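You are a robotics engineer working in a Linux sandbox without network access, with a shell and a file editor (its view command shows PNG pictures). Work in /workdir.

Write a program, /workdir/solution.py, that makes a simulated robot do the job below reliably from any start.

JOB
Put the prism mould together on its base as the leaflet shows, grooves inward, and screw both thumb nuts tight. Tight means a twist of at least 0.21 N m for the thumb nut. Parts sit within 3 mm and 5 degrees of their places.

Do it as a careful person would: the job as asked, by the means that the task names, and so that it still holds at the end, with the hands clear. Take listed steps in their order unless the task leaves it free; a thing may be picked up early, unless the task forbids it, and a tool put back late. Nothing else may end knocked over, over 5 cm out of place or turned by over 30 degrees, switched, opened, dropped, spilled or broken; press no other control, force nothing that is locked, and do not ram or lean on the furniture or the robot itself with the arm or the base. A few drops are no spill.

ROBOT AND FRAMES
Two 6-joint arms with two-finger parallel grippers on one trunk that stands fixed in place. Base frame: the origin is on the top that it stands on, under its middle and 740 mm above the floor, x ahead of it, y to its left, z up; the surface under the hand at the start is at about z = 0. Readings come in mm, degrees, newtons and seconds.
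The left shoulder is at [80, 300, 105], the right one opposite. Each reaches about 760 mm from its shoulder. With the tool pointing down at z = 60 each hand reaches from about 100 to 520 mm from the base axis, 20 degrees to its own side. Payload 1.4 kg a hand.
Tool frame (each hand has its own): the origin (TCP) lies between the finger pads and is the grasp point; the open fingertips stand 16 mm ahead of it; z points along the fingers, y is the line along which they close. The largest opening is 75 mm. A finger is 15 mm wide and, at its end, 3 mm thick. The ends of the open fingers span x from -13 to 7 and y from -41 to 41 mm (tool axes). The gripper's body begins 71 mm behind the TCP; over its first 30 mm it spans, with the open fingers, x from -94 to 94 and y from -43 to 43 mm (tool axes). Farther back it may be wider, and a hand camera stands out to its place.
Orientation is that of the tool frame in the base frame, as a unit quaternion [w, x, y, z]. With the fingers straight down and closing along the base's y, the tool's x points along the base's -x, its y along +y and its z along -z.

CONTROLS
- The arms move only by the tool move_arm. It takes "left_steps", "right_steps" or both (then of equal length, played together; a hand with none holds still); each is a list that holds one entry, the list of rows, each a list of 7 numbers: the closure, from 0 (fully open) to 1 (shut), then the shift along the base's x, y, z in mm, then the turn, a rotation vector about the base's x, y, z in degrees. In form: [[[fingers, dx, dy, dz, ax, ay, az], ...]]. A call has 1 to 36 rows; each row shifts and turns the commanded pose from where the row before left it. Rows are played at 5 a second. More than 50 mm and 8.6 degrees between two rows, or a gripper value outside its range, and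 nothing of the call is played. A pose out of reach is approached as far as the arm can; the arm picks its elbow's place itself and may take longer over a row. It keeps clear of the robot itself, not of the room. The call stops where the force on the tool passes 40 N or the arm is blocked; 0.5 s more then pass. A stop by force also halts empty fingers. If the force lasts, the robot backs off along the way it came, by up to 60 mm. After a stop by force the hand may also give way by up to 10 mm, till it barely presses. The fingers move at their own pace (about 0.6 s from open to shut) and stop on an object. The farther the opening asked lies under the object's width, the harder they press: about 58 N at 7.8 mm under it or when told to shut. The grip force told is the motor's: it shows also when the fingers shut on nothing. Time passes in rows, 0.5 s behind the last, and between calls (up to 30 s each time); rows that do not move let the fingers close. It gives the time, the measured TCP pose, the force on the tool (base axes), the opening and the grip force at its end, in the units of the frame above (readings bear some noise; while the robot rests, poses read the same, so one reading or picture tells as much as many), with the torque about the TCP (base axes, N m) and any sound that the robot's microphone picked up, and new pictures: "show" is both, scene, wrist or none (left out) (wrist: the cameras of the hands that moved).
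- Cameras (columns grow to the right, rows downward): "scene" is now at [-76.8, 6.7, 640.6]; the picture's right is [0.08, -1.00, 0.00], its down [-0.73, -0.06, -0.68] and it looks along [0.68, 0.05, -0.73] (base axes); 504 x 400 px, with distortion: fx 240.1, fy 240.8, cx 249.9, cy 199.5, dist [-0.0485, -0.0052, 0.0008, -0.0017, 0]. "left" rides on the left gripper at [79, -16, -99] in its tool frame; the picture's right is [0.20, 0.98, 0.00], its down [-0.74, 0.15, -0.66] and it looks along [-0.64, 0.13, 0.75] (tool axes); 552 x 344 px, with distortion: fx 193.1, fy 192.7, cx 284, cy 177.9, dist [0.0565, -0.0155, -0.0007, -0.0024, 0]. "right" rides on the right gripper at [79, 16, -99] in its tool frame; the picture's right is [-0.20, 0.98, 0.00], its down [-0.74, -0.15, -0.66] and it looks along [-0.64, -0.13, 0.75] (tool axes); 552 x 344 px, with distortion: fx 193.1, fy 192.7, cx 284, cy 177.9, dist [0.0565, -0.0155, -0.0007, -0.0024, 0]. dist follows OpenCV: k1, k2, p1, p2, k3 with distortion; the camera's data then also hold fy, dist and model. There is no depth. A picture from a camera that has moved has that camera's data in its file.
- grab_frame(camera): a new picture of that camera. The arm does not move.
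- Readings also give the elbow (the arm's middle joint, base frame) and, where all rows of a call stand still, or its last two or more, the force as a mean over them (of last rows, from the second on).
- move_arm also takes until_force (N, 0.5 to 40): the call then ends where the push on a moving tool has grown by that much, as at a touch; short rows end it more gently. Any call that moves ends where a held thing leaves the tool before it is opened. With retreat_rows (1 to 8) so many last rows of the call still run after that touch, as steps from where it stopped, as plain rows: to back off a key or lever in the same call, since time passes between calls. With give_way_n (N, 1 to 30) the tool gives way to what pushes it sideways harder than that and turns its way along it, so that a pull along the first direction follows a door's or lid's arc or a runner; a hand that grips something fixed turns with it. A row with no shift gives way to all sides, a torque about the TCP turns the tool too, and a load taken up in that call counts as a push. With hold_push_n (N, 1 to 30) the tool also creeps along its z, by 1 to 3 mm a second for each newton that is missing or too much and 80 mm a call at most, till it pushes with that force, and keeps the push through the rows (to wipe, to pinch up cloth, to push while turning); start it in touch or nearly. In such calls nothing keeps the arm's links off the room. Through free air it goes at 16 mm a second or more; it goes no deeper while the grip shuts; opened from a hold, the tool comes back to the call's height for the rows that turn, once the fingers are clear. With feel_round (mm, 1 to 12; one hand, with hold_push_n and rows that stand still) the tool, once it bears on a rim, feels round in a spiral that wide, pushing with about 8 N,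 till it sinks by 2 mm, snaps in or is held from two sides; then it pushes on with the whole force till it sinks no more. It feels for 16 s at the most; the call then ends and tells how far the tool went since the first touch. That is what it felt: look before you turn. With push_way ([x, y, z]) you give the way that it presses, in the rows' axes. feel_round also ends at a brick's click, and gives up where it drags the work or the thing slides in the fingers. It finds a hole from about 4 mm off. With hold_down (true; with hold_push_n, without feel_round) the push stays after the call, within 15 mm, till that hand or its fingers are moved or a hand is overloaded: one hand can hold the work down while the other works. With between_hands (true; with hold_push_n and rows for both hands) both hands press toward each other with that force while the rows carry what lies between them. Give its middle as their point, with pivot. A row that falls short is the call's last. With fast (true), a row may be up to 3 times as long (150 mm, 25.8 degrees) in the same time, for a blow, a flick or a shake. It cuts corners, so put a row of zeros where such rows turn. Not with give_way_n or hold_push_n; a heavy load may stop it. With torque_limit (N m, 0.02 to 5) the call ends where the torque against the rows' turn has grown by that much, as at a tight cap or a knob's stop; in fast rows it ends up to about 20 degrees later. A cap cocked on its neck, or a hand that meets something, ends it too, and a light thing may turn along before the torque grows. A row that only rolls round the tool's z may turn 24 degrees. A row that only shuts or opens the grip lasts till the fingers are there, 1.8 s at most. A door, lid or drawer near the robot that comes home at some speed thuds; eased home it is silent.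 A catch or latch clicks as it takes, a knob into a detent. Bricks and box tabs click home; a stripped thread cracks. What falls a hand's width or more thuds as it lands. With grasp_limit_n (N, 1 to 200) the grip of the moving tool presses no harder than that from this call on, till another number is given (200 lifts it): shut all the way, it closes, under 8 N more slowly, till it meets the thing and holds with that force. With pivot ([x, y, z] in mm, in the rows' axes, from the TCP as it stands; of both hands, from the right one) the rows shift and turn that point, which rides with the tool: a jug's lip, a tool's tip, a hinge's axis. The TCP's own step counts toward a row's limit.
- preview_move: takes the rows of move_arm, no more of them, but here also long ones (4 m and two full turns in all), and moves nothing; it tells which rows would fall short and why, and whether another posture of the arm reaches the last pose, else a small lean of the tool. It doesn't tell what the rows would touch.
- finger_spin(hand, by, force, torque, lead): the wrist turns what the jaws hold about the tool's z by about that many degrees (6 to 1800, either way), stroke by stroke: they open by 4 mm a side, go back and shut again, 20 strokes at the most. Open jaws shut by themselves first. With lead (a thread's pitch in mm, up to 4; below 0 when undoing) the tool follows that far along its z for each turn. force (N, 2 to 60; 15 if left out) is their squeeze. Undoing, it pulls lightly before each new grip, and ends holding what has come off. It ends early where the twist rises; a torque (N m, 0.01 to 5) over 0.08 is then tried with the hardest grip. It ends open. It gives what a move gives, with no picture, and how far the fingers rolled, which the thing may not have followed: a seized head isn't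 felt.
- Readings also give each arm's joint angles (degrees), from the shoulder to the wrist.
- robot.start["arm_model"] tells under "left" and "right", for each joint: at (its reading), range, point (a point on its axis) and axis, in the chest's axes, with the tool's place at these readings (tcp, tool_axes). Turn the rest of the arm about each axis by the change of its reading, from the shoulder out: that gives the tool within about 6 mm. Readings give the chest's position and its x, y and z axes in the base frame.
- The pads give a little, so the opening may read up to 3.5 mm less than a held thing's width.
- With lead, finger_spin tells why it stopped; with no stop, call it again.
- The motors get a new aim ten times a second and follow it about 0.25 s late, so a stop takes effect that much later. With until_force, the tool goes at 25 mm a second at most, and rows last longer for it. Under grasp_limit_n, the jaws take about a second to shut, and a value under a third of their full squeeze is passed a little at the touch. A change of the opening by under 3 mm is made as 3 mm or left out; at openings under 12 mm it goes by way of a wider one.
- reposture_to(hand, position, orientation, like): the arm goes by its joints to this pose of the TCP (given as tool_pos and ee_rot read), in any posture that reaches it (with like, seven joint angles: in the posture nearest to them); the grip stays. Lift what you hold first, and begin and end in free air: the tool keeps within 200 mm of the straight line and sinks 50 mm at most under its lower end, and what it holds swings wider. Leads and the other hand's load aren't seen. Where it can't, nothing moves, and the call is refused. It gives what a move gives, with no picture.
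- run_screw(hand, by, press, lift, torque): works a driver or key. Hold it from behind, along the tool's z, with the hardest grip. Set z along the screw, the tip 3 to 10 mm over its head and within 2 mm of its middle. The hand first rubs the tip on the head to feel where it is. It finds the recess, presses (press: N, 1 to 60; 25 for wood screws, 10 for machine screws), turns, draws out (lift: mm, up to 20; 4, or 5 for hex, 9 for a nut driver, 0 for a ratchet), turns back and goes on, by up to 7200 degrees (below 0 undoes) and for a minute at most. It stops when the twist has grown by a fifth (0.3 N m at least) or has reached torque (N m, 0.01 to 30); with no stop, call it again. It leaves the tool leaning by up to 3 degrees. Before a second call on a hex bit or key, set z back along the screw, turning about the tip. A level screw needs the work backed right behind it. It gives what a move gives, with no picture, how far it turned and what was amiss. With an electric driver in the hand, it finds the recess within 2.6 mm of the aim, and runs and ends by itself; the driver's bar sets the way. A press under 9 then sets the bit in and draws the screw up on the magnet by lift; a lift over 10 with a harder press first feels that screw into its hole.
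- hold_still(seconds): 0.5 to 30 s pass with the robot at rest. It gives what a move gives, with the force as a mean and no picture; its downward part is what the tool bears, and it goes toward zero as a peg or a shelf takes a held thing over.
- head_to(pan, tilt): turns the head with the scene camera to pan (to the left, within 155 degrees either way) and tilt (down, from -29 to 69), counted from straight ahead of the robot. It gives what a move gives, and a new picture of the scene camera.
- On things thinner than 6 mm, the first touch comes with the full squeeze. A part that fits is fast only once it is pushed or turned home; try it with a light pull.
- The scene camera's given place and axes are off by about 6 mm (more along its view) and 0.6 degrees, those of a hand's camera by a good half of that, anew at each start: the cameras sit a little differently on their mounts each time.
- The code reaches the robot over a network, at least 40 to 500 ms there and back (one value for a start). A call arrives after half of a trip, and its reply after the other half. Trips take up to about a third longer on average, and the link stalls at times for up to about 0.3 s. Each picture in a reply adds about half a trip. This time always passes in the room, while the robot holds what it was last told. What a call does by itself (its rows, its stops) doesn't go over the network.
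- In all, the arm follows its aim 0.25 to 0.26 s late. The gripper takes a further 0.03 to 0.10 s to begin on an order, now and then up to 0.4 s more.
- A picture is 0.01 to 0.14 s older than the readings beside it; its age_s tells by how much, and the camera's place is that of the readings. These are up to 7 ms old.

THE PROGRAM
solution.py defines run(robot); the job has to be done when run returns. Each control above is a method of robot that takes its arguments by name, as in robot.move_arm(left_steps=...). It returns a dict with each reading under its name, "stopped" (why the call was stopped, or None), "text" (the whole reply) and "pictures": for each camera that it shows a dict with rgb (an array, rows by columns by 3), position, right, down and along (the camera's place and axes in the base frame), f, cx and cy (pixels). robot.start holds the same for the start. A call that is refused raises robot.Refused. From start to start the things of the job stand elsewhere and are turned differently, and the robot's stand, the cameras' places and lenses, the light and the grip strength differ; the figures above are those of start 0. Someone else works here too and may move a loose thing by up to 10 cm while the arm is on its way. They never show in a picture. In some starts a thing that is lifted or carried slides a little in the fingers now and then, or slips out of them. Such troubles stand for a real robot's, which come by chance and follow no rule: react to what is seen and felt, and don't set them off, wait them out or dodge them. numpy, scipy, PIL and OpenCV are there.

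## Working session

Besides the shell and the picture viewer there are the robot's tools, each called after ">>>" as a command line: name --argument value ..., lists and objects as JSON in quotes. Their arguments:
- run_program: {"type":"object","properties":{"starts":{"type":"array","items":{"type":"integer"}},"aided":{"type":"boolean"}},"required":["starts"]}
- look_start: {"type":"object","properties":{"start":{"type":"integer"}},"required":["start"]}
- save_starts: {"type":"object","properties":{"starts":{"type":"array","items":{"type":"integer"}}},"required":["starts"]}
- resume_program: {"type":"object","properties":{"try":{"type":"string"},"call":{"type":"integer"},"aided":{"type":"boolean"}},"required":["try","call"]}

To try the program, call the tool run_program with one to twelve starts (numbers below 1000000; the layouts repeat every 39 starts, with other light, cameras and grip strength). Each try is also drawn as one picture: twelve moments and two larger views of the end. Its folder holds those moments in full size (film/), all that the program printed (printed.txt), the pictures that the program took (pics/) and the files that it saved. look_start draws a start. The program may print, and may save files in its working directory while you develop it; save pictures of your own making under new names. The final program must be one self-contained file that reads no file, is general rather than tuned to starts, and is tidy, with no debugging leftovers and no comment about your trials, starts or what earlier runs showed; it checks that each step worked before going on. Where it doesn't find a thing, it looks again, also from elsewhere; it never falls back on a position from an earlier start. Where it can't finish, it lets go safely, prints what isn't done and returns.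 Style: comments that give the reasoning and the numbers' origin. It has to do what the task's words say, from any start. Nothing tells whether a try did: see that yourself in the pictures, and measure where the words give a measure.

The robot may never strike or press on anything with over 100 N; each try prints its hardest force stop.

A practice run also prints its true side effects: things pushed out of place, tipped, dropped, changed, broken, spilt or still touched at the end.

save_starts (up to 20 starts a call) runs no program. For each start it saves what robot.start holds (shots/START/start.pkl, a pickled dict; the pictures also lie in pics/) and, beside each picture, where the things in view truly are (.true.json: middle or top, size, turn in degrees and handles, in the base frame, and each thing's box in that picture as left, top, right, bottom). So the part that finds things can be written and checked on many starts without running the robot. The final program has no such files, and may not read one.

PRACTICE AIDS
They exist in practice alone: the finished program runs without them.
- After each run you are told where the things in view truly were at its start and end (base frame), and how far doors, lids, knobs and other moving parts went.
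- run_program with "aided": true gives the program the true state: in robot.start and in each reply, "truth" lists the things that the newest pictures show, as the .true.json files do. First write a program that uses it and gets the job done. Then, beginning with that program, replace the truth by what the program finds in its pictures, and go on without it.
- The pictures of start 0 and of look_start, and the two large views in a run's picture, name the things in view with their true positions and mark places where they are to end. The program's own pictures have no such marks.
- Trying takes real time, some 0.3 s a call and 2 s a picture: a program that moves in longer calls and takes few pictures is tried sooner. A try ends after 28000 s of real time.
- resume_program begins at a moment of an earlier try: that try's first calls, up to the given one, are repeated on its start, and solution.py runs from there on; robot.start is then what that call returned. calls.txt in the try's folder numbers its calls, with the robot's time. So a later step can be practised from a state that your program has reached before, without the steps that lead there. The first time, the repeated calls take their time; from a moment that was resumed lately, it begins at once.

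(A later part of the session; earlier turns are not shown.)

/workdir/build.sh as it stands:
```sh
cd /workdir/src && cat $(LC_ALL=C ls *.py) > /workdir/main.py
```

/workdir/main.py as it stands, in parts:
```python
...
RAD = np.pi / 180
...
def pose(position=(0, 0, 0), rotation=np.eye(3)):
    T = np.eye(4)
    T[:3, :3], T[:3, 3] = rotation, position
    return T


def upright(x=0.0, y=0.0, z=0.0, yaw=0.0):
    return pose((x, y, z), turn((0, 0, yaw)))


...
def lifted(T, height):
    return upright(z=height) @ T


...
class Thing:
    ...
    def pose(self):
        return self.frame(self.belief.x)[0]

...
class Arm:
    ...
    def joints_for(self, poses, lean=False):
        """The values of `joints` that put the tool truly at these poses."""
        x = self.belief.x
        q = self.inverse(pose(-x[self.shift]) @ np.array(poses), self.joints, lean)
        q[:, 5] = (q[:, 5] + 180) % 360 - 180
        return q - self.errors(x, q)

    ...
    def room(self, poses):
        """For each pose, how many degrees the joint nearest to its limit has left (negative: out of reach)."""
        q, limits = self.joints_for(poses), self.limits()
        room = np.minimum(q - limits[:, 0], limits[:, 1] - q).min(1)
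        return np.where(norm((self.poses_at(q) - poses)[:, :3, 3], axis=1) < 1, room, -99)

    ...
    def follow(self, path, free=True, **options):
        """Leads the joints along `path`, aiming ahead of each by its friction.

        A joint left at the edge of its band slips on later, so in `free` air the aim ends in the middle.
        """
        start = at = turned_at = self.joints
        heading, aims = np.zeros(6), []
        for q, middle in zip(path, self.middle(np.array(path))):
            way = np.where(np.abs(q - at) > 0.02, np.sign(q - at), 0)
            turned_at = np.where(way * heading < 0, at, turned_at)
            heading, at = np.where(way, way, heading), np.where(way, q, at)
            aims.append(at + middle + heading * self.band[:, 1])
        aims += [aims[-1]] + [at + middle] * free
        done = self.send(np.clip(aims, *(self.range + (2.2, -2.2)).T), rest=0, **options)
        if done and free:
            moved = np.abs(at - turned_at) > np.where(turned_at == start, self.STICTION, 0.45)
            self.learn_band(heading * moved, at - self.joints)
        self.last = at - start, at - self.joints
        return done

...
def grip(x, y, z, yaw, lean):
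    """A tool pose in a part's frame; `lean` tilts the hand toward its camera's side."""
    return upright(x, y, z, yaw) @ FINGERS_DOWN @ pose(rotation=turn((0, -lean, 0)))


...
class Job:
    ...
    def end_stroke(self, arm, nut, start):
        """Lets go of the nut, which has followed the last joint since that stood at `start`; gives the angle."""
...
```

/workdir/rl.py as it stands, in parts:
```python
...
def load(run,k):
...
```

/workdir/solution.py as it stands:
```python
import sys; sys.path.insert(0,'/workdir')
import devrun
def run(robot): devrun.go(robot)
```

```bash
cd /workdir; sed -n 290,560p src/f_job.py
```

```text
        arm.move(self.over(arm, goal(), how.entry + 7), speed=40)
        for attempt in range(4):
            for _ in range(4):
                self.see(arm, jolts)
                print('  align', step_between(lifted(goal(), how.entry), part.pose), 'short', arm.last[1])
                if self.line_up(arm, goal(), how.entry) < 3:
                    break
            arm.sink(part.local[:3, 3], self.heights(part, goal()).mean() - how.entry + 4)
            print('  touch', step_between(lifted(goal(), how.entry), part.pose))
            arm.move(self.over(arm, goal(), how.entry - 13), speed=25, free=False)
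            self.belief.loosen(self.base.slot, (0.3, 0.3, 0, 0, 0, 0.1))
            self.belief.loosen(part.slot, (0.3, 0.1, 0.3, 0.3, 0.5, 0.2))
            self.see(arm, jolts)
            print('  entered', self.heights(part, goal()) - how.entry, step_between(goal(), part.pose), arm.reply[arm.name + '_force'])
            if self.heights(part, goal()).max() < how.entry - 4.5:
                break
            arm.move(self.over(arm, goal(), how.entry + 8), speed=40, free=False)
            arm.relax()
        else:
            raise Trouble(f'the {part.kind} does not go in')
        if not self.lower(arm, goal()):
            raise Trouble(f'the {part.kind} does not go down to its seat')
        self.belief.loosen(self.base.slot, (0.5, 0.5, 0, 0, 0, 0.2))
        self.let_go(arm)
        part.put(seat(), PLAY, self.base)
        self.see(arm, {self.base: PUSHED, part: SHIFTED})
        miss = step_between(seat(), part.local)
        print('  placed', miss, part.match)
        if norm(miss[:2]) > 3 or abs(miss[2]) > 3.5 or norm(miss[3:]) > 5:
            raise Trouble(f'the {part.kind} does not sit in its place')

    def lower(self, arm, goal):
        """Lets the held part down till it stands at its goal. The soft arm presses with 0.7 N per mm beyond it."""
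        part = arm.held
        for depth in (4, 10, 18):
            arm.move(self.over(arm, goal, -depth), speed=40, free=False)
            print('  down', self.heights(part, goal), step_between(goal, part.pose), arm.reply[arm.name + '_force'])
            if self.heights(part, goal).max() < 2:
                return True
        return self.heights(part, goal).max() < 5

    def let_go(self, arm):
        part = arm.held
        part.hand_over(None, (0.5, 0.5, 0.5, 0.5, 0.5, 0.3))
        arm.held, arm.load = None, NO_LOAD
        arm.relax()
        arm.set_opening(HANDLING[part.kind].width + 8)
        arm.band_doubt[:, 0, 0] += (0.03 * HANDLING[part.kind].weight) ** 2
        arm.move(lifted(arm.pose, 35), speed=50)

    def set_down(self, arm, spot):
        """Stands the held part on the table."""
        part = arm.held
        self.travel(arm, self.over(arm, spot, 25))
        self.look(arm, {part: SLID})
        arm.move(self.over(arm, spot, 6), speed=40)
        self.lower(arm, spot)
        self.let_go(arm)
        part.put(upright(*part.pose[:2, 3], spot[2, 3], yaw_of(part.pose)), (2, 2, 0.02, 0.01, 0.01, 1))

    # ---- screwing

    def arc(self, arm, nut, step=7.5):
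        """Joint angles, `step` degrees apart, for the longest clockwise turn that the hand can make about a nut."""
        centre = upright(*nut.pose[:2, 3], NUT_SEAT + 18)
        poses = np.array([centre @ upright(yaw=yaw) @ FINGERS_DOWN for yaw in np.arange(0, 360, step)])
        q, fits = arm.joints_for(poses), arm.room(poses) > 0.5
        order = np.argsort(arm.clockwise * q[:, 5])
        runs = [list(run) for ok, run in itertools.groupby(order, lambda i: fits[i]) if ok]
        path = q[max(runs, key=len, default=[])]
        if len(path) * step < 45:
            raise Trouble('a nut is out of reach')
        return path

    def reach_round(self, arm, nut):
        """Puts the open fingers round a nut on its stud."""
        arm.closure = 1 - ROUND_NUT / FULL_OPENING
        self.park(self.other(arm))
        self.travel(arm, lifted(arm.poses_at(self.arc(arm, nut)[:1])[0], 35))
        self.see(arm, {self.base: PUSHED, nut: SCREWED})
        arm.move(arm.poses_at(self.arc(arm, nut)[:1])[0], speed=40)

    def wind_back(self, arm, nut):
        """Takes the open fingers round the nut to where a stroke begins, and centres them."""
        path = self.arc(arm, nut)
        arm.follow([*path[arm.clockwise * (path[:, 5] - arm.joints[5]) < 0][::-1], path[0]])
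        self.see(arm, {self.base: PUSHED, nut: SCREWED})
        for _ in range(3):
            if not arm.inch(arm.poses_at(self.arc(arm, nut)[:1])[0], np.zeros(3), 0, hover=0, tolerance=1.5):
                break
        print('  stroke', len(path), 'nut', nut.local[2, 3], 'off', step_between(arm.pose, nut.pose)[:3])

    def end_stroke(self, arm, nut, start):
        """Lets go of the nut, which has followed the last joint since that stood at `start`; gives the angle."""
        angle = arm.clockwise * (arm.joints[5] - start)
        nut.anchor = lifted(nut.anchor, -angle / 360 * PITCH)
        self.belief.loosen(nut.slot, (0.05, 0.05, 0.2, 0, 0, 0))
        arm.closure = 1 - ROUND_NUT / FULL_OPENING
        arm.relax()
        return angle

    def run_down(self, side):
        """Screws a nut down to just above its collar.

        Tightened alone, it would tip the hopper about the end plate and lift the other ear off.
        """
        arm, nut = self.left if side > 0 else self.right, self.placed['nut', side]
        self.reach_round(arm, nut)
        idle = []
        for _ in range(40):
            self.wind_back(arm, nut)
            left = nut.local[2, 3] - NUT_SEAT - 0.65
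            if left < 0.2:
                arm.idle_twist = np.median(idle or [arm.idle_twist])
                return
            if len(idle) > 6 and left > THREAD - 2:
                break
            self.grasp(arm, nut, 20)
            start = arm.joints[5]
            if arm.follow(self.arc(arm, nut)[:int(left / PITCH * 360 / 7.5) + 1], free=False, torque_limit=0.3):
                idle.append(arm.twist())
            print('    w', arm.opening, arm.reply[arm.name + '_force'], arm.reply[arm.name + '_torque'], arm.lag)
            self.end_stroke(arm, nut, start)
        raise Trouble('a nut does not go down its thread')

    def tighten(self, arm, nut):
        """Turns a nut on till it takes the twist.

        Against a tight nut, the soft wrist builds up 0.14 N m for each degree. So the steps are
        short enough to read the twist after each of them and stop in time.
        """
        self.reach_round(arm, nut)
        for _ in range(6):
            self.wind_back(arm, nut)
            self.grasp(arm, nut)
            start, twist, path = arm.joints[5], 0, self.arc(arm, nut, 1.25)
            while twist < TWIST and len(path) > 3:
                path = path[3 if twist < 0.15 else 1:]
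                arm.follow(path[:1], free=False)
                twist = arm.twist() - arm.idle_twist
                print('    twist', round(twist, 2), arm.lag, round(arm.joints[5], 1), arm.opening)
            print('TIGHT', arm.name, self.end_stroke(arm, nut, start))
            if twist >= TWIST:
                arm.move(lifted(arm.pose, 35), speed=50)
                if abs(nut.local[2, 3] - NUT_SEAT) > 2.5:
                    raise Trouble('a nut has jammed before reaching its collar')
                return
        raise Trouble('a nut does not get tight')

    # ---- the steps

    def seat(self, step):
        """Where the part of this step belongs, in the base's frame."""
        kind, where = step
        if kind == 'plate':         # its grooves, on its -y side, face the middle
            return upright(0, where * PLATE_Y, BASE_TOP, 90 - 90 * where)
        if kind == 'wall':          # between the grooves' floors, as the plates truly stand in their holders
            a, b = (carry(self.placed['plate', side].local, (where * side, -2, 0)) for side in (1, -1))
            return upright(*(a + b)[:2] / 2, BASE_TOP, np.arctan2(a[1] - b[1], a[0] - b[0]) / RAD)
        below = {'hopper': 0, 'collar': EAR_HEIGHT, 'nut': EAR_HEIGHT + COLLAR_HEIGHT + THREAD}[kind]
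        return upright(0, where * STUD_Y, BASE_TOP + WALL_HEIGHT + below)

    def fetch(self, step):
        """Picks up a part for this step with a hand that can also put it in; gives the plan."""
        kind, _ = step
        goal, rise = self.base.pose @ self.seat(step), HANDLING[kind].entry + 12
        loose = [part for part in self.things if part.kind == kind and part not in self.placed.values()]
        part = min(loose, key=lambda part: norm(part.pose[:2, 3] - goal[:2, 3]))
        for _ in range(3):
            plan = min((self.choose(arm, part, goal, rise) for arm in self.arms), key=lambda plan: plan.cost)
            direct = plan.cost < 12
            if not direct and kind in ('collar', 'nut') and norm((part.pose - self.meeting_place)[:2, 3]) > 30:
                # Neither hand reaches both the part and its seat, so it is passed on by way of the table.
                plan = min((self.choose(arm, part, self.meeting_place, 30) for arm in self.arms), key=lambda plan: plan.cost)
                self.hover(part, plan)
                self.pick(part, plan)
                self.set_down(plan.arm, self.meeting_place @ upright(yaw=plan.seat_turn))
            elif plan.cost > 60:
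                break
            elif self.hover(part, plan):
                self.pick(part, plan)
                return part, plan
        raise Trouble(f'no hand can take the {kind} to its place')

    def place(self, step):
        print('STEP', step)
        part, plan = self.fetch(step)
        self.insert(plan.arm, part, lambda: self.seat(step) @ upright(yaw=plan.seat_turn))
        self.placed[step] = part

    def recover(self):
        """Empties the hands and takes them up out of the way."""
        for arm in self.arms:
            part = arm.held
            if part and arm.opening > HANDLING[part.kind].width - 4.5:
                self.set_down(arm, self.origins[part])
            elif part:
                part.put(part.pose, np.zeros(6))
                self.lost.add(part)
                arm.held, arm.load = None, NO_LOAD
            elif arm.closure == 1:
                arm.set_opening(min(arm.opening + 16, FULL_OPENING))
            if arm in self.out:
                arm.move(lifted(arm.pose, max(125 - arm.pose[2, 3], 5)), speed=60)

    def persist(self, action):
        """Does a step; after a trouble it looks at everything afresh and tries again."""
        for attempt in range(6):
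            try:
                if attempt or self.lost:
                    self.recover()
                    self.survey()
                return action()
            except (Trouble, self.robot.Refused) as trouble:
                print('Trouble:', trouble)
        raise Trouble('six attempts have failed')

    def tighten_both(self):
        """Tightening the second nut may ease the first, so that is tried again."""
        for arm in (self.left, self.right, self.left):
            self.tighten(arm, self.placed['nut', arm.side])

    def steps(self):
        for step in STEPS:
            yield f'put the {step[0]} at {step[1]} in its place', partial(self.place, step)
            if step[0] == 'nut':
                yield f'screw the nut at {step[1]} down', partial(self.run_down, step[1])
        yield 'tighten both nuts', self.tighten_both

    def assemble(self):
        steps = list(self.steps())
        try:
            while steps:
                self.persist(steps[0][1])
                steps.pop(0)
        except Trouble:
            print('Not done:', '; '.join(name for name, _ in steps))
        for _ in range(3):
            try:
                self.recover()
                return self.park(*self.arms)
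            except (Trouble, self.robot.Refused) as trouble:
                print('Trouble:', trouble)


# `over` is the lift from the grip that puts the fingertips level with the part's top.
Plan = namedtuple('Plan', 'cost arm hold over pick_turn seat_turn')
STEPS = [('plate', 1), ('plate', -1), *(('wall', x) for x in GROOVES[::-1]), ('hopper', 0),
         ('collar', -1), ('collar', 1), ('nut', -1), ('nut', 1)]


def run(robot):
    Job(robot).assemble()
```

```bash
cd /workdir; cp -r src old/src_v3; cp solution.py dev_stub.py
cat > tidy.py <<'E'
import re
out=[]
for l in open('/workdir/main.py').read().split('\n'):
    s=l.strip()
    if s.startswith('print(') and not re.match(r"print\(f?'(Trouble|Not done|Done)",s):
        if 'TIGHT' in s: out.append(l[:len(l)-len(l.lstrip())]+'self.end_stroke(arm, nut, start)')
        continue
    if s.startswith('self.last =') or s.endswith('# dev'): continue
    out.append(l)
t='\n'.join(out)
t=re.sub(r'\n{4,}','\n\n\n',t)
compile(t,'s','exec')
open('/workdir/solution.py','w').write(t)
E
sh build.sh; python tidy.py; grep -n "print(" solution.py; wc -l solution.py
```

```text
1492:                print('Trouble:', trouble)
1514:            print('Not done:', '; '.join(name for name, _ in steps))
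1520:                print('Trouble:', trouble)
1530 solution.py
```

>>> run_program --starts '[47,48]'

```text
start 47: the program ran to its end; ended at 1629 s after 765 calls; force stops 0; side effects: none; picture: runs/021_start47/film.png
truly, at the start (base frame, mm): prism mould base middle [306.0, 47.0, 51.0], turned -89.0 degrees; mould wall middle [290.0, 326.0, 24.0], turned -90.0 degrees; mould wall middle [340.0, 334.0, 24.0], turned -90.0 degrees; mould wall middle [381.0, 304.0, 24.0], turned 102.0 degrees; mould wall middle [440.0, 334.0, 24.0], turned -90.0 degrees; grooved end plate middle [240.0, 330.0, 24.0], turned 0.0 degrees; grooved end plate middle [238.0, -280.0, 24.0], turned 0.0 degrees; filling hopper middle [398.0, -280.0, 18.0], turned -90.0 degrees; spacer collar middle [283.0, -180.0, 16.0], turned -90.0 degrees; spacer collar middle [283.0, -245.0, 16.0], turned -90.0 degrees; thumb nut middle [283.0, -315.0, 12.0], turned -90.0 degrees; thumb nut middle [283.0, -380.0, 12.0], turned -90.0 degrees; wall tray middle [345.0, 330.0, 6.0], turned -90.0 degrees; hopper tray middle [345.0, -280.0, 6.0], turned -90.0 degrees; prism mould leaflet middle [603.0, 21.0, 133.0], turned -90.0 degrees
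truly, at the end (base frame, mm): prism mould base middle [306.0, 47.0, 51.0], turned -89.0 degrees; mould wall middle [331.0, 48.0, 30.0], turned 91.0 degrees; mould wall middle [281.0, 48.0, 30.0], turned 91.0 degrees; mould wall middle [381.0, 48.0, 30.0], turned 90.0 degrees; mould wall middle [231.0, 47.0, 30.0], turned 91.0 degrees; grooved end plate middle [305.0, 133.0, 30.0], turned 90.0 degrees; grooved end plate middle [306.0, -39.0, 30.0], turned -90.0 degrees; filling hopper middle [306.0, 47.0, 64.0], turned -90.0 degrees; spacer collar middle [306.0, -71.0, 70.0], turned -71.0 degrees; spacer collar middle [304.0, 165.0, 70.0], turned 57.0 degrees; thumb nut middle [307.0, -71.0, 90.0], turned -20.0 degrees; thumb nut middle [305.0, 165.0, 90.0], turned -67.0 degrees; wall tray middle [345.0, 330.0, 6.0], turned -90.0 degrees; hopper tray middle [345.0, -280.0, 6.0], turned -90.0 degrees; chest of test sheets this monday drawer middle [375.0, -766.0, 24.0], slid to 0.0 (shut 0.0, open 260.0); delivery note middle [440.0, -765.0, 122.0], its own corners [[327.0, -704.0, 122.0], [345.0, -851.0, 122.0], [553.0, -826.0, 122.0], [535.0, -679.0, 122.0]], 100% lying open
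truly, parts that move: chest of test sheets this monday drawer slides from 0 (shut) to 260 (open) mm: 0 at the start, 0 to 0 on the way, 0 at the end; chest of test sheets this tuesday drawer slides from 0 (shut) to 260 (open) mm: 0 at the start, 0 to 0 on the way, 0 at the end

start 48: the program ran to its end; ended at 1342 s after 577 calls; force stops 0; side effects: none; picture: runs/021_start48/film.png
truly, at the start (base frame, mm): prism mould base middle [268.0, 83.0, 51.0], turned -95.0 degrees; mould wall middle [240.0, 376.0, 24.0], turned -90.0 degrees; mould wall middle [290.0, 384.0, 24.0], turned -90.0 degrees; mould wall middle [340.0, 376.0, 24.0], turned -90.0 degrees; mould wall middle [390.0, 384.0, 24.0], turned -90.0 degrees; grooved end plate middle [190.0, 380.0, 24.0], turned 0.0 degrees; grooved end plate middle [188.0, -230.0, 24.0], turned 0.0 degrees; filling hopper middle [348.0, -230.0, 18.0], turned -90.0 degrees; spacer collar middle [227.0, -112.0, 16.0], turned 35.0 degrees; spacer collar middle [233.0, -195.0, 16.0], turned -90.0 degrees; thumb nut middle [233.0, -265.0, 12.0], turned -90.0 degrees; thumb nut middle [233.0, -330.0, 12.0], turned -90.0 degrees; hopper tray middle [295.0, -230.0, 6.0], turned -90.0 degrees; wall tray middle [295.0, 380.0, 6.0], turned -90.0 degrees; prism mould leaflet middle [555.0, 90.0, 133.0], turned -90.0 degrees; platform scale tare button middle [790.0, -343.0, -5.0], slid to -0.0 (shut 0.0, open 2.0)
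truly, at the end (base frame, mm): prism mould base middle [268.0, 83.0, 51.0], turned -95.0 degrees; mould wall middle [292.0, 82.0, 30.0], turned 85.0 degrees; mould wall middle [242.0, 86.0, 30.0], turned 85.0 degrees; mould wall middle [342.0, 76.0, 30.0], turned 85.0 degrees; mould wall middle [193.0, 91.0, 30.0], turned 85.0 degrees; grooved end plate middle [275.0, 169.0, 30.0], turned 85.0 degrees; grooved end plate middle [260.0, -2.0, 30.0], turned -95.0 degrees; filling hopper middle [268.0, 84.0, 64.0], turned -95.0 degrees; spacer collar middle [258.0, -34.0, 70.0], turned -16.0 degrees; spacer collar middle [279.0, 201.0, 70.0], turned -47.0 degrees; thumb nut middle [257.0, -34.0, 91.0], turned 45.0 degrees; thumb nut middle [233.0, -331.0, 12.0], turned -78.0 degrees; wall tray middle [295.0, 380.0, 6.0], turned -90.0 degrees; hopper tray middle [295.0, -230.0, 6.0], turned -90.0 degrees; chest of test sheets this monday drawer middle [325.0, -716.0, 24.0], slid to 0.0 (shut 0.0, open 260.0); delivery note middle [390.0, -715.0, 122.0], its own corners [[277.0, -654.0, 122.0], [295.0, -801.0, 122.0], [503.0, -776.0, 122.0], [485.0, -629.0, 122.0]], 100% lying open
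truly, parts that move: platform scale tare button slides from 0 (shut) to 2 (open) mm: -0 at the start, -0 to -0 on the way, -0 at the end; chest of test sheets this monday drawer slides from 0 (shut) to 260 (open) mm: 0 at the start, 0 to 0 on the way, 0 at the end; chest of test sheets this tuesday drawer slides from 0 (shut) to 260 (open) mm: 0 at the start, 0 to 0 on the way, 0 at the end
Trouble: stopped in row 5 (right hand): the arm was blocked (hand on something outside); the commanded pose is now the measured one
Trouble: stopped in row 6 (right hand): the arm was blocked (hand on something outside); the commanded pose is now the measured one
Trouble: stopped in row 6 (right hand): the arm was blocked (hand on something outside); the commanded pose is now the measured one
Trouble: stopped in row 6 (right hand): the arm was blocked (hand on something outside); the commanded pose is now the measured one
Trouble: stopped in row 5 (right hand): the arm was blocked (hand on something outside); the commanded pose is now the measured one
Trouble: stopped in row 6 (right hand): the arm was blocked (hand on something outside); the commanded pose is now the measured one
Not done: put the nut at 1 in its place; screw the nut at 1 down; tighten both nuts
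```

View /workdir/runs/021_start48/film.png

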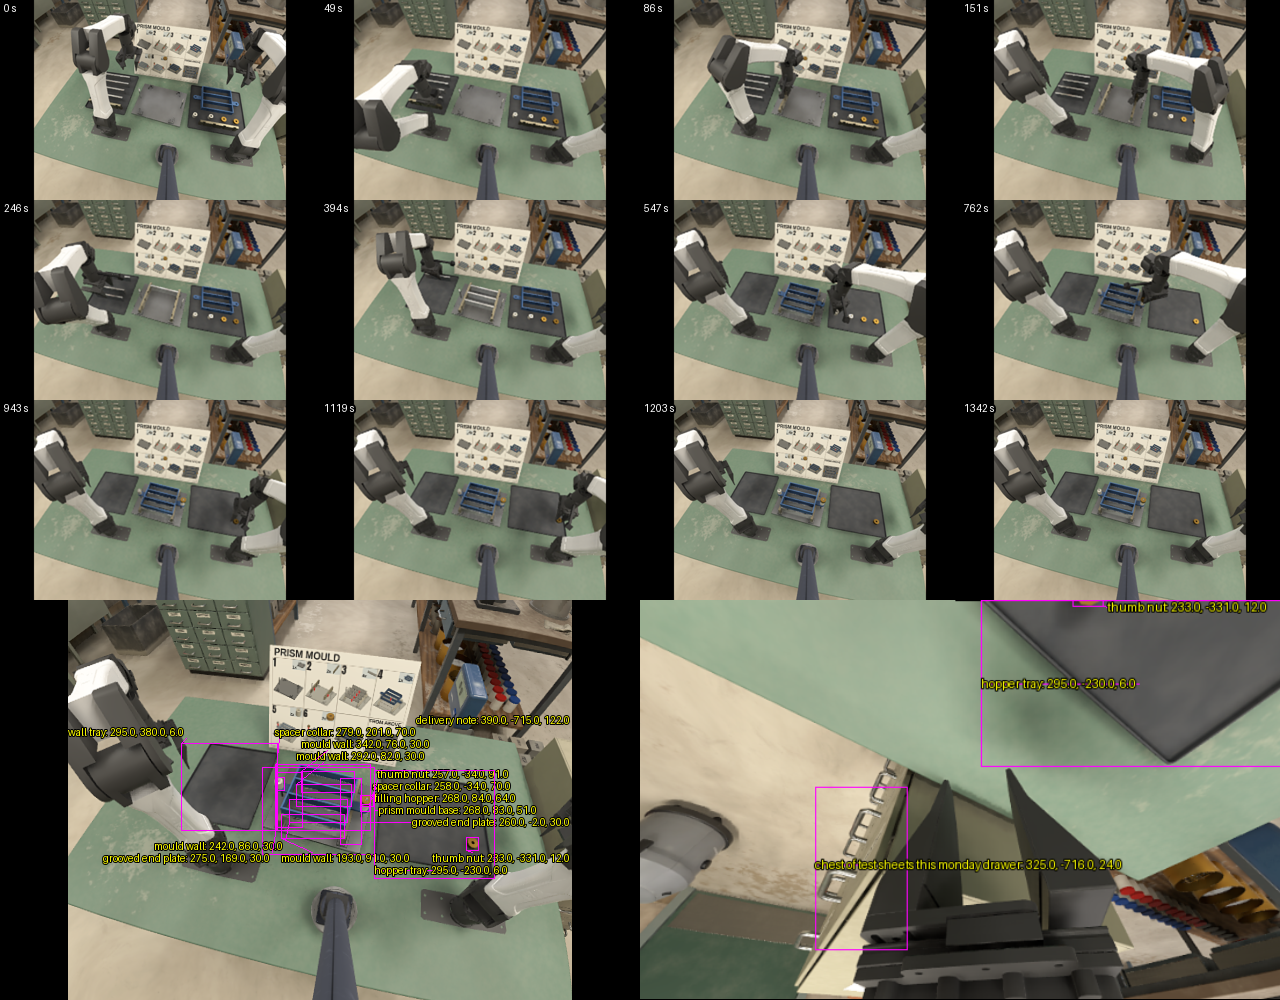

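```bash
cd /workdir; ls runs/021_start48 runs/021_start48/pics | head -30; ls runs/021_start48/pics | tail -30; grep -n -i "block" runs/021_start48/calls.txt | cut -c1-300; wc -l runs/021_start48/calls.txt
```

```text
runs/021_start48:
calls.txt
film
film.png
pics
printed.txt
solution.py

runs/021_start48/pics:
000_left.json
000_left.png
000_right.json
000_right.png
000_scene.json
000_scene.png
006_scene.json
006_scene.png
009_left.json
009_left.png
014_right.json
014_right.png
019_left.json
019_left.png
020_left.json
020_left.png
022_left.json
022_left.png
025_left.json
025_left.png
029_left.json
580_right.json
580_right.png
582_right.json
582_right.png
584_right.json
584_right.png
587_right.json
587_right.png
589_right.json
589_right.png
595_right.json
595_right.png
604_scene.json
604_scene.png
606_left.json
606_left.png
609_right.json
609_right.png
611_right.json
611_right.png
613_right.json
613_right.png
615_right.json
615_right.png
618_right.json
618_right.png
620_right.json
620_right.png
627_right.json
627_right.png
577 runs/021_start48/calls.txt
```

```bash
cd /workdir; tail -45 runs/021_start48/calls.txt | cut -c1-260; cat runs/021_start48/pics/620_right.json | head -c 900; echo; python - <<'E'
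import json,glob
for f in sorted(glob.glob('runs/021_start48/pics/*_right.json'))[-14:]:
    d=json.load(open(f)); print(f[-14:], d.get('position'), d.get('along'))
E
```

```text
533 1246.3 s move_arm
534 1248.5 s move_arm
535 1250.0 s move_arm
536 1252.1 s move_arm
537 1252.9 s reposture_to
538 1258.0 s move_arm
539 1258.8 s move_arm
540 1260.8 s move_arm
541 1262.1 s move_arm
542 1263.0 s move_arm
543 1264.2 s move_arm
544 1266.2 s move_arm
545 1268.9 s move_arm
546 1271.7 s move_arm
547 1271.8 s grab_frame
548 1277.1 s move_arm
549 1277.9 s move_arm
550 1284.9 s move_arm
551 1290.3 s move_arm
552 1291.1 s move_arm
553 1298.2 s move_arm
554 1299.1 s move_arm
555 1301.5 s move_arm
556 1302.3 s move_arm
557 1304.3 s move_arm
558 1305.2 s move_arm
559 1306.8 s move_arm
560 1308.6 s move_arm
561 1309.5 s move_arm
562 1314.6 s move_arm
563 1315.4 s move_arm
564 1317.7 s move_arm
565 1319.1 s move_arm
566 1320.5 s move_arm
567 1322.8 s move_arm
568 1323.6 s reposture_to
569 1328.7 s move_arm
570 1329.5 s move_arm
571 1331.5 s move_arm
572 1332.8 s move_arm
573 1333.6 s move_arm
574 1334.8 s move_arm
575 1336.8 s move_arm
576 1339.5 s move_arm
577 1342.4 s move_arm
{"position": [97.9, -138.8, 146.1], "right": [-0.8621, 0.5068, -0.0012], "down": [0.3886, 0.6625, 0.6404], "along": [0.3254, 0.5516, -0.768], "f": 193.1, "cx": 284.0, "cy": 177.9, "fy": 192.7, "dist": [0.0565, -0.0155, -0.0007, -0.0024, 0], "model": "radial", "age_s": 0.046}
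578_right.json [136.0, 47.7, 238.7] [0.6293, -0.1805, -0.7559]
580_right.json [159.4, -303.4, 172.0] [0.5989, -0.2342, -0.7658]
582_right.json [158.6, -302.7, 142.6] [0.5985, -0.2291, -0.7677]
584_right.json [158.9, -302.4, 124.0] [0.5991, -0.2318, -0.7664]
587_right.json [158.2, -302.0, 148.2] [0.6039, -0.232, -0.7626]
589_right.json [98.4, -138.3, 146.7] [0.3272, 0.5559, -0.7642]
595_right.json [158.9, -302.5, 146.9] [0.5965, -0.2379, -0.7665]
609_right.json [134.7, 45.1, 239.3] [0.6305, -0.1733, -0.7565]
611_right.json [159.1, -304.2, 173.5] [0.592, -0.2312, -0.7721]
613_right.json [157.8, -303.0, 144.1] [0.5973, -0.2295, -0.7685]
615_right.json [158.0, -302.8, 124.3] [0.6001, -0.2295, -0.7663]
618_right.json [159.0, -302.8, 150.4] [0.6035, -0.2293, -0.7638]
620_right.json [97.9, -138.8, 146.1] [0.3254, 0.5516, -0.768]
627_right.json [159.3, -301.7, 148.2] [0.5997, -0.2334, -0.7654]
```

```bash
cd /workdir; python - <<'E'
import cv2,numpy as np
P='runs/021_start48/pics/'
ims=[cv2.imread(P+n+'_right.png') for n in ('609','611','613','615','618','620')]
cv2.imwrite('v/a.png',np.vstack([np.hstack(ims[i:i+2]) for i in (0,2,4)]))
E
```

```text
(no output)
```

View /workdir/v/a.png

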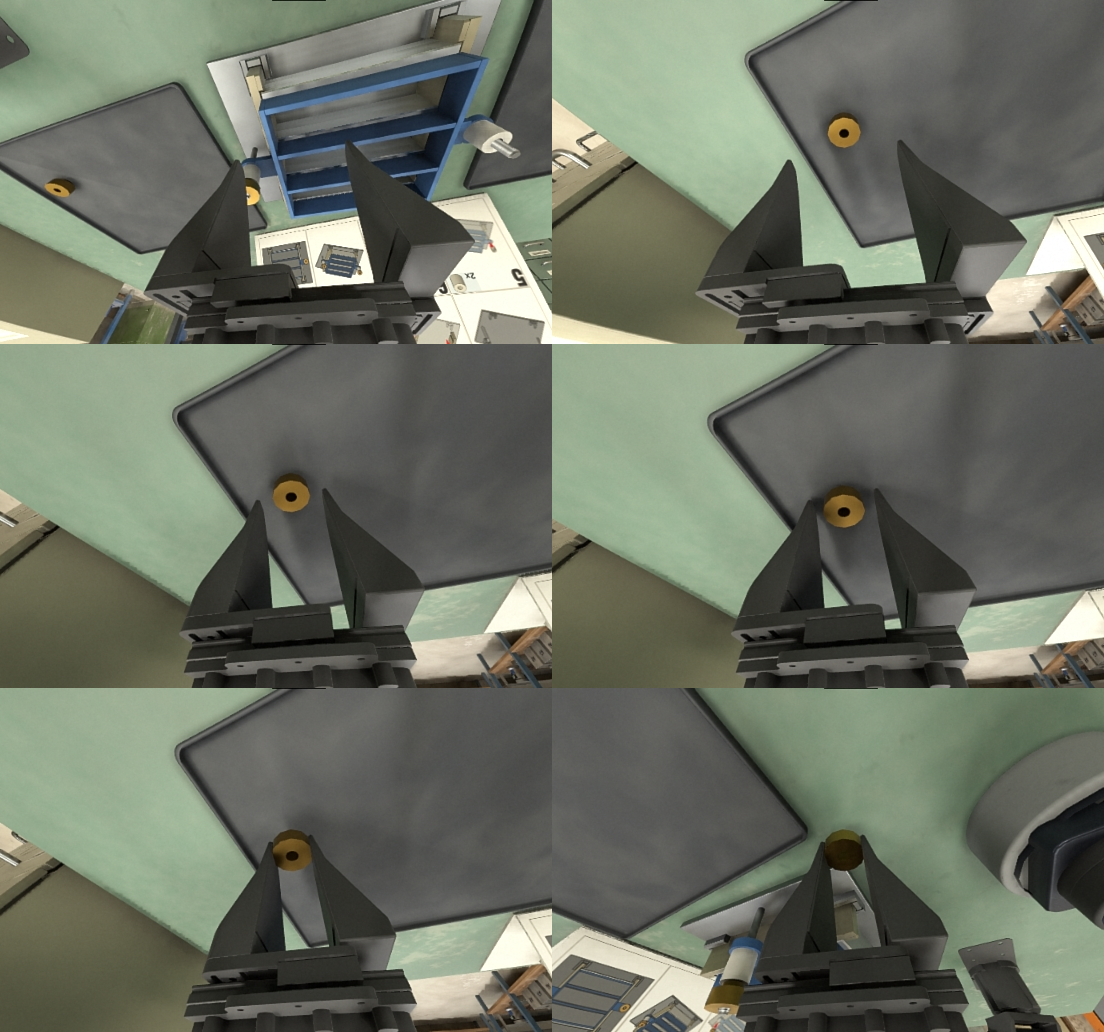

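```bash
cd /workdir; python - <<'E'
import cv2,numpy as np,json,glob
P='runs/021_start48/pics/'
fs=[f for f in sorted(glob.glob(P+'*_right.json')) if (lambda p:p[0]<125 and abs(p[1]+130)<90 and p[2]<175)(json.load(open(f))['position'])]
for f in fs: print(f[-14:], json.load(open(f))['position'])
ims=[]
for f in [P+'618_right.json']+fs[:5]:
    im=cv2.imread(f[:-4]+'png')[110:230,230:360]
    ims.append(cv2.resize(np.clip(im*1.6,0,255).astype(np.uint8),None,fx=3,fy=3,interpolation=cv2.INTER_CUBIC))
while len(ims)<6: ims.append(ims[0]*0)
cv2.imwrite('v/a.png',np.vstack([np.hstack(ims[:3]),np.hstack(ims[3:6])]))
E
for d in runs/020_start*; do echo $d; grep -n -A12 "choose .* \(nut\|collar\)" $d/dev.txt | grep -A3 "  down" | grep "  down" | head -4 | cut -c1-150; done 2>/dev/null | head -20; grep -h "  down" runs/020_start*/dev.txt | awk '{print $2,$3}' | head -0
```

```text
460_right.json [100.0, -140.0, 145.3]
493_right.json [98.1, -138.7, 146.2]
525_right.json [97.7, -138.2, 145.7]
557_right.json [98.3, -138.1, 145.4]
589_right.json [98.4, -138.3, 146.7]
620_right.json [97.9, -138.8, 146.1]
runs/020_start39
304-  down [2.5 2.5] [0.75 0.02 2.5  0.35 0.06 0.25] [1.0, 1.3, 9.5]
305-  down [2.6 2.6] [ 0.43 -0.34  2.6   0.22  0.03  0.29] [1.3, 1.0, 12.9]
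306-  down [2.74 2.74] [ 0.04 -0.73  2.74  0.4  -0.04  0.16] [1.7, 2.3, 17.7]
414-  down [1.68 1.68] [-1.36 -2.18  1.68  0.04  0.26 -0.07] [1.0, 0.2, 8.5]
runs/020_start40
363-  down [0.49 0.49] [-0.51  2.2   0.49  0.5  -0.13  0.22] [-0.6, 0.3, 6.6]
runs/020_start41
416-  down [0.35 0.35] [ 1.89 -0.54  0.35  0.25  0.15 -0.27] [0.7, 1.5, 7.7]
runs/020_start42
385-  down [0.1 0.1] [-0.77 -0.45  0.1   0.14 -0.09 -0.07] [0.4, 1.0, 6.0]
runs/020_start43
306-  down [1.78 1.78] [ 0.12 -0.78  1.78  0.15  0.07  0.02] [-0.5, -0.1, 6.1]
412-  down [2.18 2.18] [-1.25  0.18  2.18  0.22  0.18 -0.02] [0.4, 0.3, 8.2]
413-  down [2.15 2.15] [-1.14 -0.4   2.15  0.2   0.29 -0.26] [-1.2, 2.2, 13.2]
414-  down [2.24 2.24] [-1.44 -0.98  2.24 -0.    0.14 -0.11] [0.7, 3.1, 16.6]
runs/020_start44
317-  down [2.12 2.12] [-0.35 -0.63  2.12  0.29  0.26 -0.1 ] [0.6, 3.5, 10.3]
318-  down [2.09 2.09] [-0.9  -0.94  2.09  0.21  0.3  -0.05] [-0.2, 2.3, 12.6]
319-  down [2.25 2.25] [-1.01 -1.44  2.25  0.26  0.23 -0.08] [0.3, 2.4, 17.3]
```

View /workdir/v/a.png

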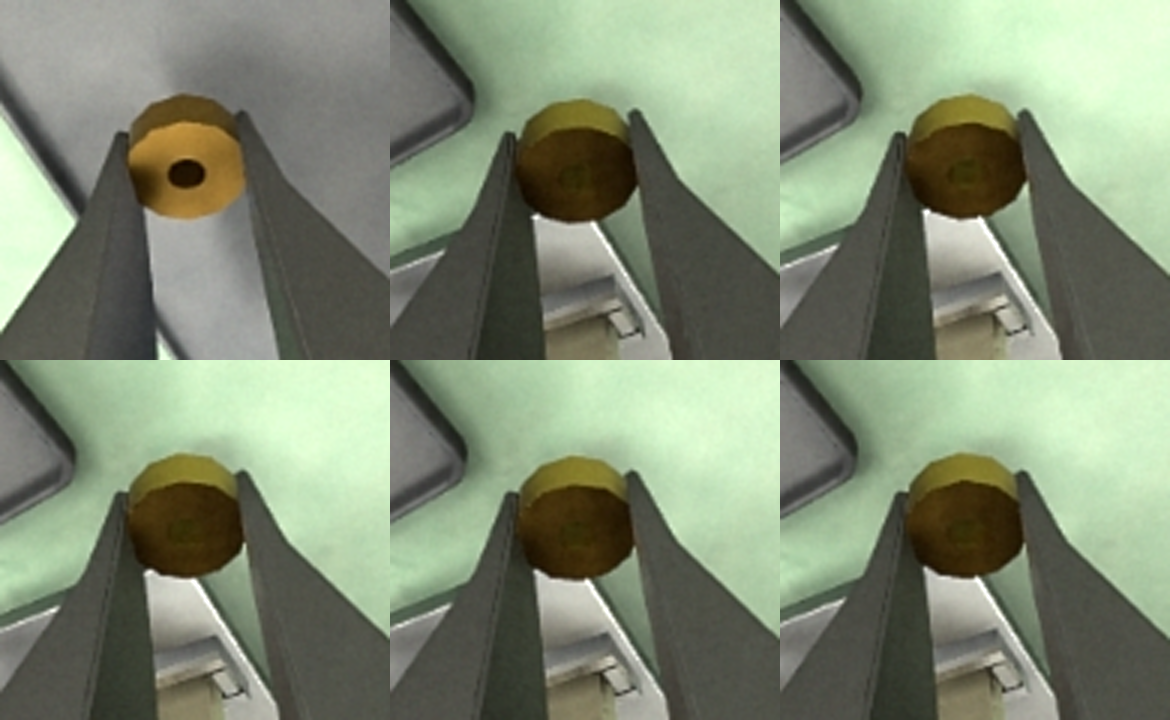

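```bash
cd /workdir; cp dev_stub.py solution.py; cat mock.py | head -70; cat > t30.py <<'E'
import pickle, numpy as np
from main import *
np.set_printoptions(precision=1,suppress=True,linewidth=200)
class R: pass
r=R(); r.start=pickle.load(open('shots/0/start.pkl','rb'))
j=Job(r); A,B=j.left,j.right
print(A.points,B.points,A.range)
for z in (150,165):
  for x in (180,220,260,300):
    for y in (-80,-40,0,40):
        d=np.array([x,y])-A.points[0,:2]; yaw=np.arctan2(d[1],d[0])/RAD
        out=[]
        for s in (1,-1):
            TA=upright(x,y,z,yaw)@pose(rotation=np.array([[0,0,1],[s,0,0],[0,s,0.]]))
            out.append(A.room([TA])[0])
        bar=upright(x,y,z-20,yaw+90)@upright(0,-11,0)
        ob=[]
        for t in (0,180):
            for lean in (0,15,30):
                TB=bar@upright(yaw=t)@grip(-20,0,32,0,lean)
                ob.append(min(B.room([TB])[0],B.room([lifted(TB,45)])[0]))
        print(z,x,y,np.array(out),np.array(ob),A.joints_for([TA])[0])
E
python t30.py
```

```text
"""dry run against a crude robot, to catch slips of the pen"""
import main,pickle,numpy as np,devrun,os,sys,json
from main import *
S=sys.argv[1] if len(sys.argv)>1 else '19'
st=pickle.load(open(f'shots/{S}/start.pkl','rb'))
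pk=pickle.load(open(f'runs/017_start{S}/parked.pkl','rb'))
class R:
    Refused=RuntimeError
    def __init__(s):
        s.start=dict(st); s.start['pictures']=dict(st['pictures'],scene=pk[0][1]); s.arms={n:Arm(s,n,Belief()) for n in('left','right')}; s.q={n:a.reading for n,a in s.arms.items()}; s.w={n:75 for n in s.q}; s.tw=0
    def reply(s):
        r=dict(s.start); r.update(stopped=None,text='')
        for n,a in s.arms.items():
            rd=(s.q[n]+Arm.FLEX*a.aim)/(1+Arm.FLEX); T=a.forward(rd)[0][0]; q=np.insert(rd,2,0); x,y,z,w=Rotation.from_matrix(T[:3,:3]).as_quat()
            r[n+'_tool_pos']=T[:3,3]; r[n+'_ee_rot']=[w,x,y,z]; r[n+'_joint angles']=q.tolist(); r[n+'_grip_width']=s.w[n]; r[n+'_torque']=[0,0,s.tw]
        return r
    def grab_frame(s,camera): return s.reply()
    def move_arm(s,show=None,**k):
        for n,a in s.arms.items():
            rows=k.get(n+'_steps',[[]])[0]
            if rows: s.tw=s.tw+.15 if len(rows)==2 and abs(rows[0][6])>1 else 0
            for row in rows:
                a.aim=a.inverse(nudge(a.forward(a.aim)[0][0],np.array(row[1:]))[None],a.aim)[0]
                A=devrun.JOB[0].arms[n=='right']; mid=a.aim-A.middle(s.q[n])[0]+A.band[:,0]; f=np.array(Arm.FRICTION)
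                s.q[n]=np.clip(s.q[n],mid-f,mid+f); s.w[n]=max(75*(1-row[0]),W[0])
        return s.reply()
W=[0]
_g=Job.grasp
def grasp(self,arm,part,*a): W[0]=HANDLING[part.kind].width; _g(self,arm,part,*a)
Job.grasp=grasp
def correct(s,g,j=(),**k):
    for t in sum(g,[]): t.match=1
    return sum(g,[])
View.correct=correct
_f=View.face
View.face=lambda s,t: _f(s,t) if s.camera.parent is None else False
os.makedirs('/tmp/m',exist_ok=True); os.chdir('/tmp/m'); devrun.go(R())
[[ 59.8 300.   64. ]
 [ 79.8 299.8 104.9]
 [191.9 298.6 344. ]
 [444.1 295.9 348.6]
 [482.5 295.5 274.1]
 [442.5 295.3 239.3]] [[  59.8 -300.    64. ]
 [  79.8 -299.8  104.9]
 [ 195.1 -298.6  342.4]
 [ 446.7 -296.   360.4]
 [ 484.8 -295.7  285.8]
 [ 444.7 -295.7  251.2]] [[-148.  173.]
 [ -88.  118.]
 [   2.  175.]
 [ -88.   88.]
 [   2.  178.]
 [-118.  118.]]
150 180 -80 [10.5 10.5] [-10.1  -1.4   6.3 -19.8 -27.9 -36.1] [ 61.7   3.5 160.2 -73.7  79.3  90. ]
150 180 -40 [3. 3.] [-10.8  -0.9   8.1 -18.  -25.5 -38.6] [ 57.8  -4.7 168.2 -73.5  77.3  90. ]
150 180 0 [-4.4 -4.4] [-12.9  -1.4   9.3 -17.6 -26.4 -45.1] [ 52.5 -16.  175.6 -69.6  74.3  90. ]
150 180 40 [-10.3 -10.3] [-17.5  -3.2   9.8 -18.5 -32.9 -99. ] [ 45.1 -34.9 181.5 -56.5  69.9  90. ]
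150 220 -80 [10.9 10.9] [-10.5   1.5  13.4 -34.  -39.6 -45.2] [ 57.    6.1 157.2 -73.3  79.9  90. ]
150 220 -40 [6.1 6.1] [-12.    1.5  14.6 -31.9 -37.2 -46.2] [ 52.9  -1.2 165.1 -73.9  78.2  90. ]
150 220 0 [-1.2 -1.2] [-15.2   0.5  15.5 -31.3 -36.2 -99. ] [ 47.7 -10.3 172.4 -72.1  75.8  90. ]
150 220 40 [-7.5 -7.5] [-22.2  -1.7  15.7 -32.  -99.  -99. ] [ 40.8 -23.7 178.7 -65.   72.5  90. ]
150 260 -80 [11.7 11.7] [-11.8   3.2  18.2 -46.4 -49.6 -53. ] [ 52.7   9.1 153.3 -72.5  80.5  90. ]
150 260 -40 [10.1 10.1] [-14.3   2.6  19.1 -44.1 -47.5 -99. ] [ 48.6   2.7 161.1 -73.8  79.1  90. ]
150 260 0 [3. 3.] [-19.2   1.   19.5 -43.4 -46.6 -99. ] [ 43.5  -4.7 168.2 -73.5  77.3  90. ]
150 260 40 [-3.4 -3.4] [-99.   -2.1  19.2 -44.1 -99.  -99. ] [ 37.2 -14.2 174.6 -70.4  74.8  90. ]
150 300 -80 [13. 13.] [-14.4   3.6  21.1 -56.9 -58.3 -99. ] [ 48.9  12.5 148.7 -71.2  81.2  90. ]
150 300 -40 [11.1 11.1] [-18.5   2.4  21.5 -54.8 -56.4 -99. ] [ 44.8   6.8 156.3 -73.1  80.   90. ]
150 300 0 [7.9 7.9] [-30.8  -0.1  21.3 -54.1 -99.  -99. ] [ 39.9   0.7 163.3 -73.9  78.6  90. ]
150 300 40 [1.6 1.6] [-99.   -4.9  20.3 -54.6 -99.  -99. ] [ 34.1  -6.4 169.6 -73.2  76.8  90. ]
165 180 -80 [12.2 12.2] [-13.8  -4.8   3.1 -19.8 -27.9 -40.2] [ 61.7  -1.4 159.  -67.6  79.3  90. ]
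165 180 -40 [4.5 4.5] [-14.6  -4.6   4.7 -18.  -27.8 -43.3] [ 57.8 -10.8 166.7 -65.9  77.3  90. ]
165 180 0 [-2.3 -2.3] [-17.2  -5.3   5.7 -17.6 -31.1 -53.2] [ 52.5 -23.7 173.5 -59.8  74.3  90. ]
165 180 40 [-7.4 -7.4] [-23.1  -7.4   6.1 -18.5 -40.5 -99. ] [ 45.1 -43.2 178.6 -45.4  69.9  90. ]
165 220 -80 [15.2 15.2] [-14.3  -2.   10.1 -34.  -39.6 -45.7] [ 57.    1.6 156.  -67.6  79.9  90. ]
165 220 -40 [7.5 7.5] [-16.1  -2.2  11.2 -31.9 -37.2 -52.9] [ 52.9  -6.7 163.7 -67.   78.2  90. ]
165 220 0 [0.6 0.6] [-20.   -3.4  11.9 -31.3 -37.1 -99. ] [ 47.7 -17.3 170.6 -63.3  75.8  90. ]
165 220 40 [-5. -5.] [-31.6  -6.2  12.  -32.  -99.  -99. ] [ 40.8 -32.  176.2 -54.2  72.5  90. ]
165 260 -80 [16.9 16.9] [-15.8  -0.4  14.9 -46.4 -49.6 -54.7] [ 52.7   5.  152.3 -67.3  80.5  90. ]
165 260 -40 [11.4 11.4] [-18.8  -1.2  15.6 -44.1 -47.5 -99. ] [ 48.6  -2.2 159.8 -67.6  79.1  90. ]
165 260 0 [4.5 4.5] [-25.5  -3.1  15.9 -43.4 -99.  -99. ] [ 43.5 -10.8 166.7 -65.9  77.3  90. ]
165 260 40 [-1.5 -1.5] [-99.   -7.   15.4 -44.1 -99.  -99. ] [ 37.2 -21.7 172.7 -61.   74.8  90. ]
165 300 -80 [17.7 17.7] [-19.   -0.2  17.7 -56.9 -58.3 -99. ] [ 48.9   8.7 147.8 -66.5  81.2  90. ]
165 300 -40 [16. 16.] [-24.4  -1.7  18.  -54.8 -99.  -99. ] [ 44.8   2.4 155.2 -67.6  80.   90. ]
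165 300 0 [9.2 9.2] [-99.   -4.7  17.7 -54.1 -99.  -99. ] [ 39.9  -4.6 162.  -67.3  78.6  90. ]
165 300 40 [3.2 3.2] [-99.  -11.1  16.4 -54.6 -99.  -99. ] [ 34.1 -12.8 168.  -65.2  76.8  90. ]
```

```bash
cd /workdir; python - <<'E'
import glob,re
for f in sorted(glob.glob('runs/0[12][0-9]_start*/dev.txt'))[-16:]:
    step=None; cur=[]; out=[]
    for l in open(f):
        if l.startswith('STEP'): step=l.split("'")[1]
        if l.startswith('  down'):
            h=max(map(float,re.findall(r'\[([^\]]*)\]',l)[0].split())); F=re.findall(r'\[([^\]]*)\]',l)[2].split(',')[2]
            cur.append('%.1f/%s'%(h,F.strip()))
        elif cur and not l.startswith('   TEXT'):
            if len(cur)>1: out.append(step[0]+':'+' '.join(cur))
            cur=[]
    print(f[5:16],' | '.join(out))
E
```

```text
019_start15 w:2.7/5.1 2.7/10.0 2.4/15.7 | c:2.8/9.4 3.1/13.2 3.2/16.8 | n:2.4/6.9 2.5/12.1 2.4/17.0 | n:2.1/7.8 2.2/10.6 2.1/16.9
019_start19 w:2.0/3.8 2.0/8.1 2.0/10.5
019_start22 w:2.6/8.9 2.9/12.8 2.9/18.3 | h:5.2/2.4 2.6/5.4 2.9/9.5 | n:2.3/9.2 2.5/13.3 2.9/20.2
019_start35 p:2.5/-5.6 1.2/-0.2 | w:3.5/5.4 3.9/8.6 3.9/12.4 | w:4.2/2.5 1.6/5.6 | w:3.5/7.3 3.6/10.4 3.6/17.2 | c:2.0/8.2 1.6/10.9 | n:3.4/7.8 3.4/12.3 3.9/17.3
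020_start39 c:2.5/9.5 2.6/12.9 2.7/17.7
020_start40 h:5.3/2.1 1.8/5.1
020_start41 h:6.7/2.7 2.7/3.0 1.3/10.2
020_start42 p:3.3/-8.8 0.5/-2.8 | w:2.1/7.0 2.1/10.7 2.1/18.1 | h:4.6/2.8 2.1/6.5 1.6/10.3
020_start43 w:2.1/-0.7 1.7/6.3 | w:4.5/7.3 4.1/11.9 4.2/17.1 | n:2.2/8.2 2.1/13.2 2.2/16.6
020_start44 p:2.4/-4.8 1.6/0.0 | w:4.5/-3.0 2.5/3.0 1.6/6.8 | h:5.2/1.5 2.9/5.7 2.8/10.8 | c:21.0/17.4 0.7/9.9 | c:2.1/10.3 2.1/12.6 2.2/17.3
020_start45 w:2.7/3.0 2.0/10.0 2.1/15.0 | c:21.1/17.7 0.9/8.6
020_start46 w:2.3/7.1 2.4/13.1 2.0/18.4
```

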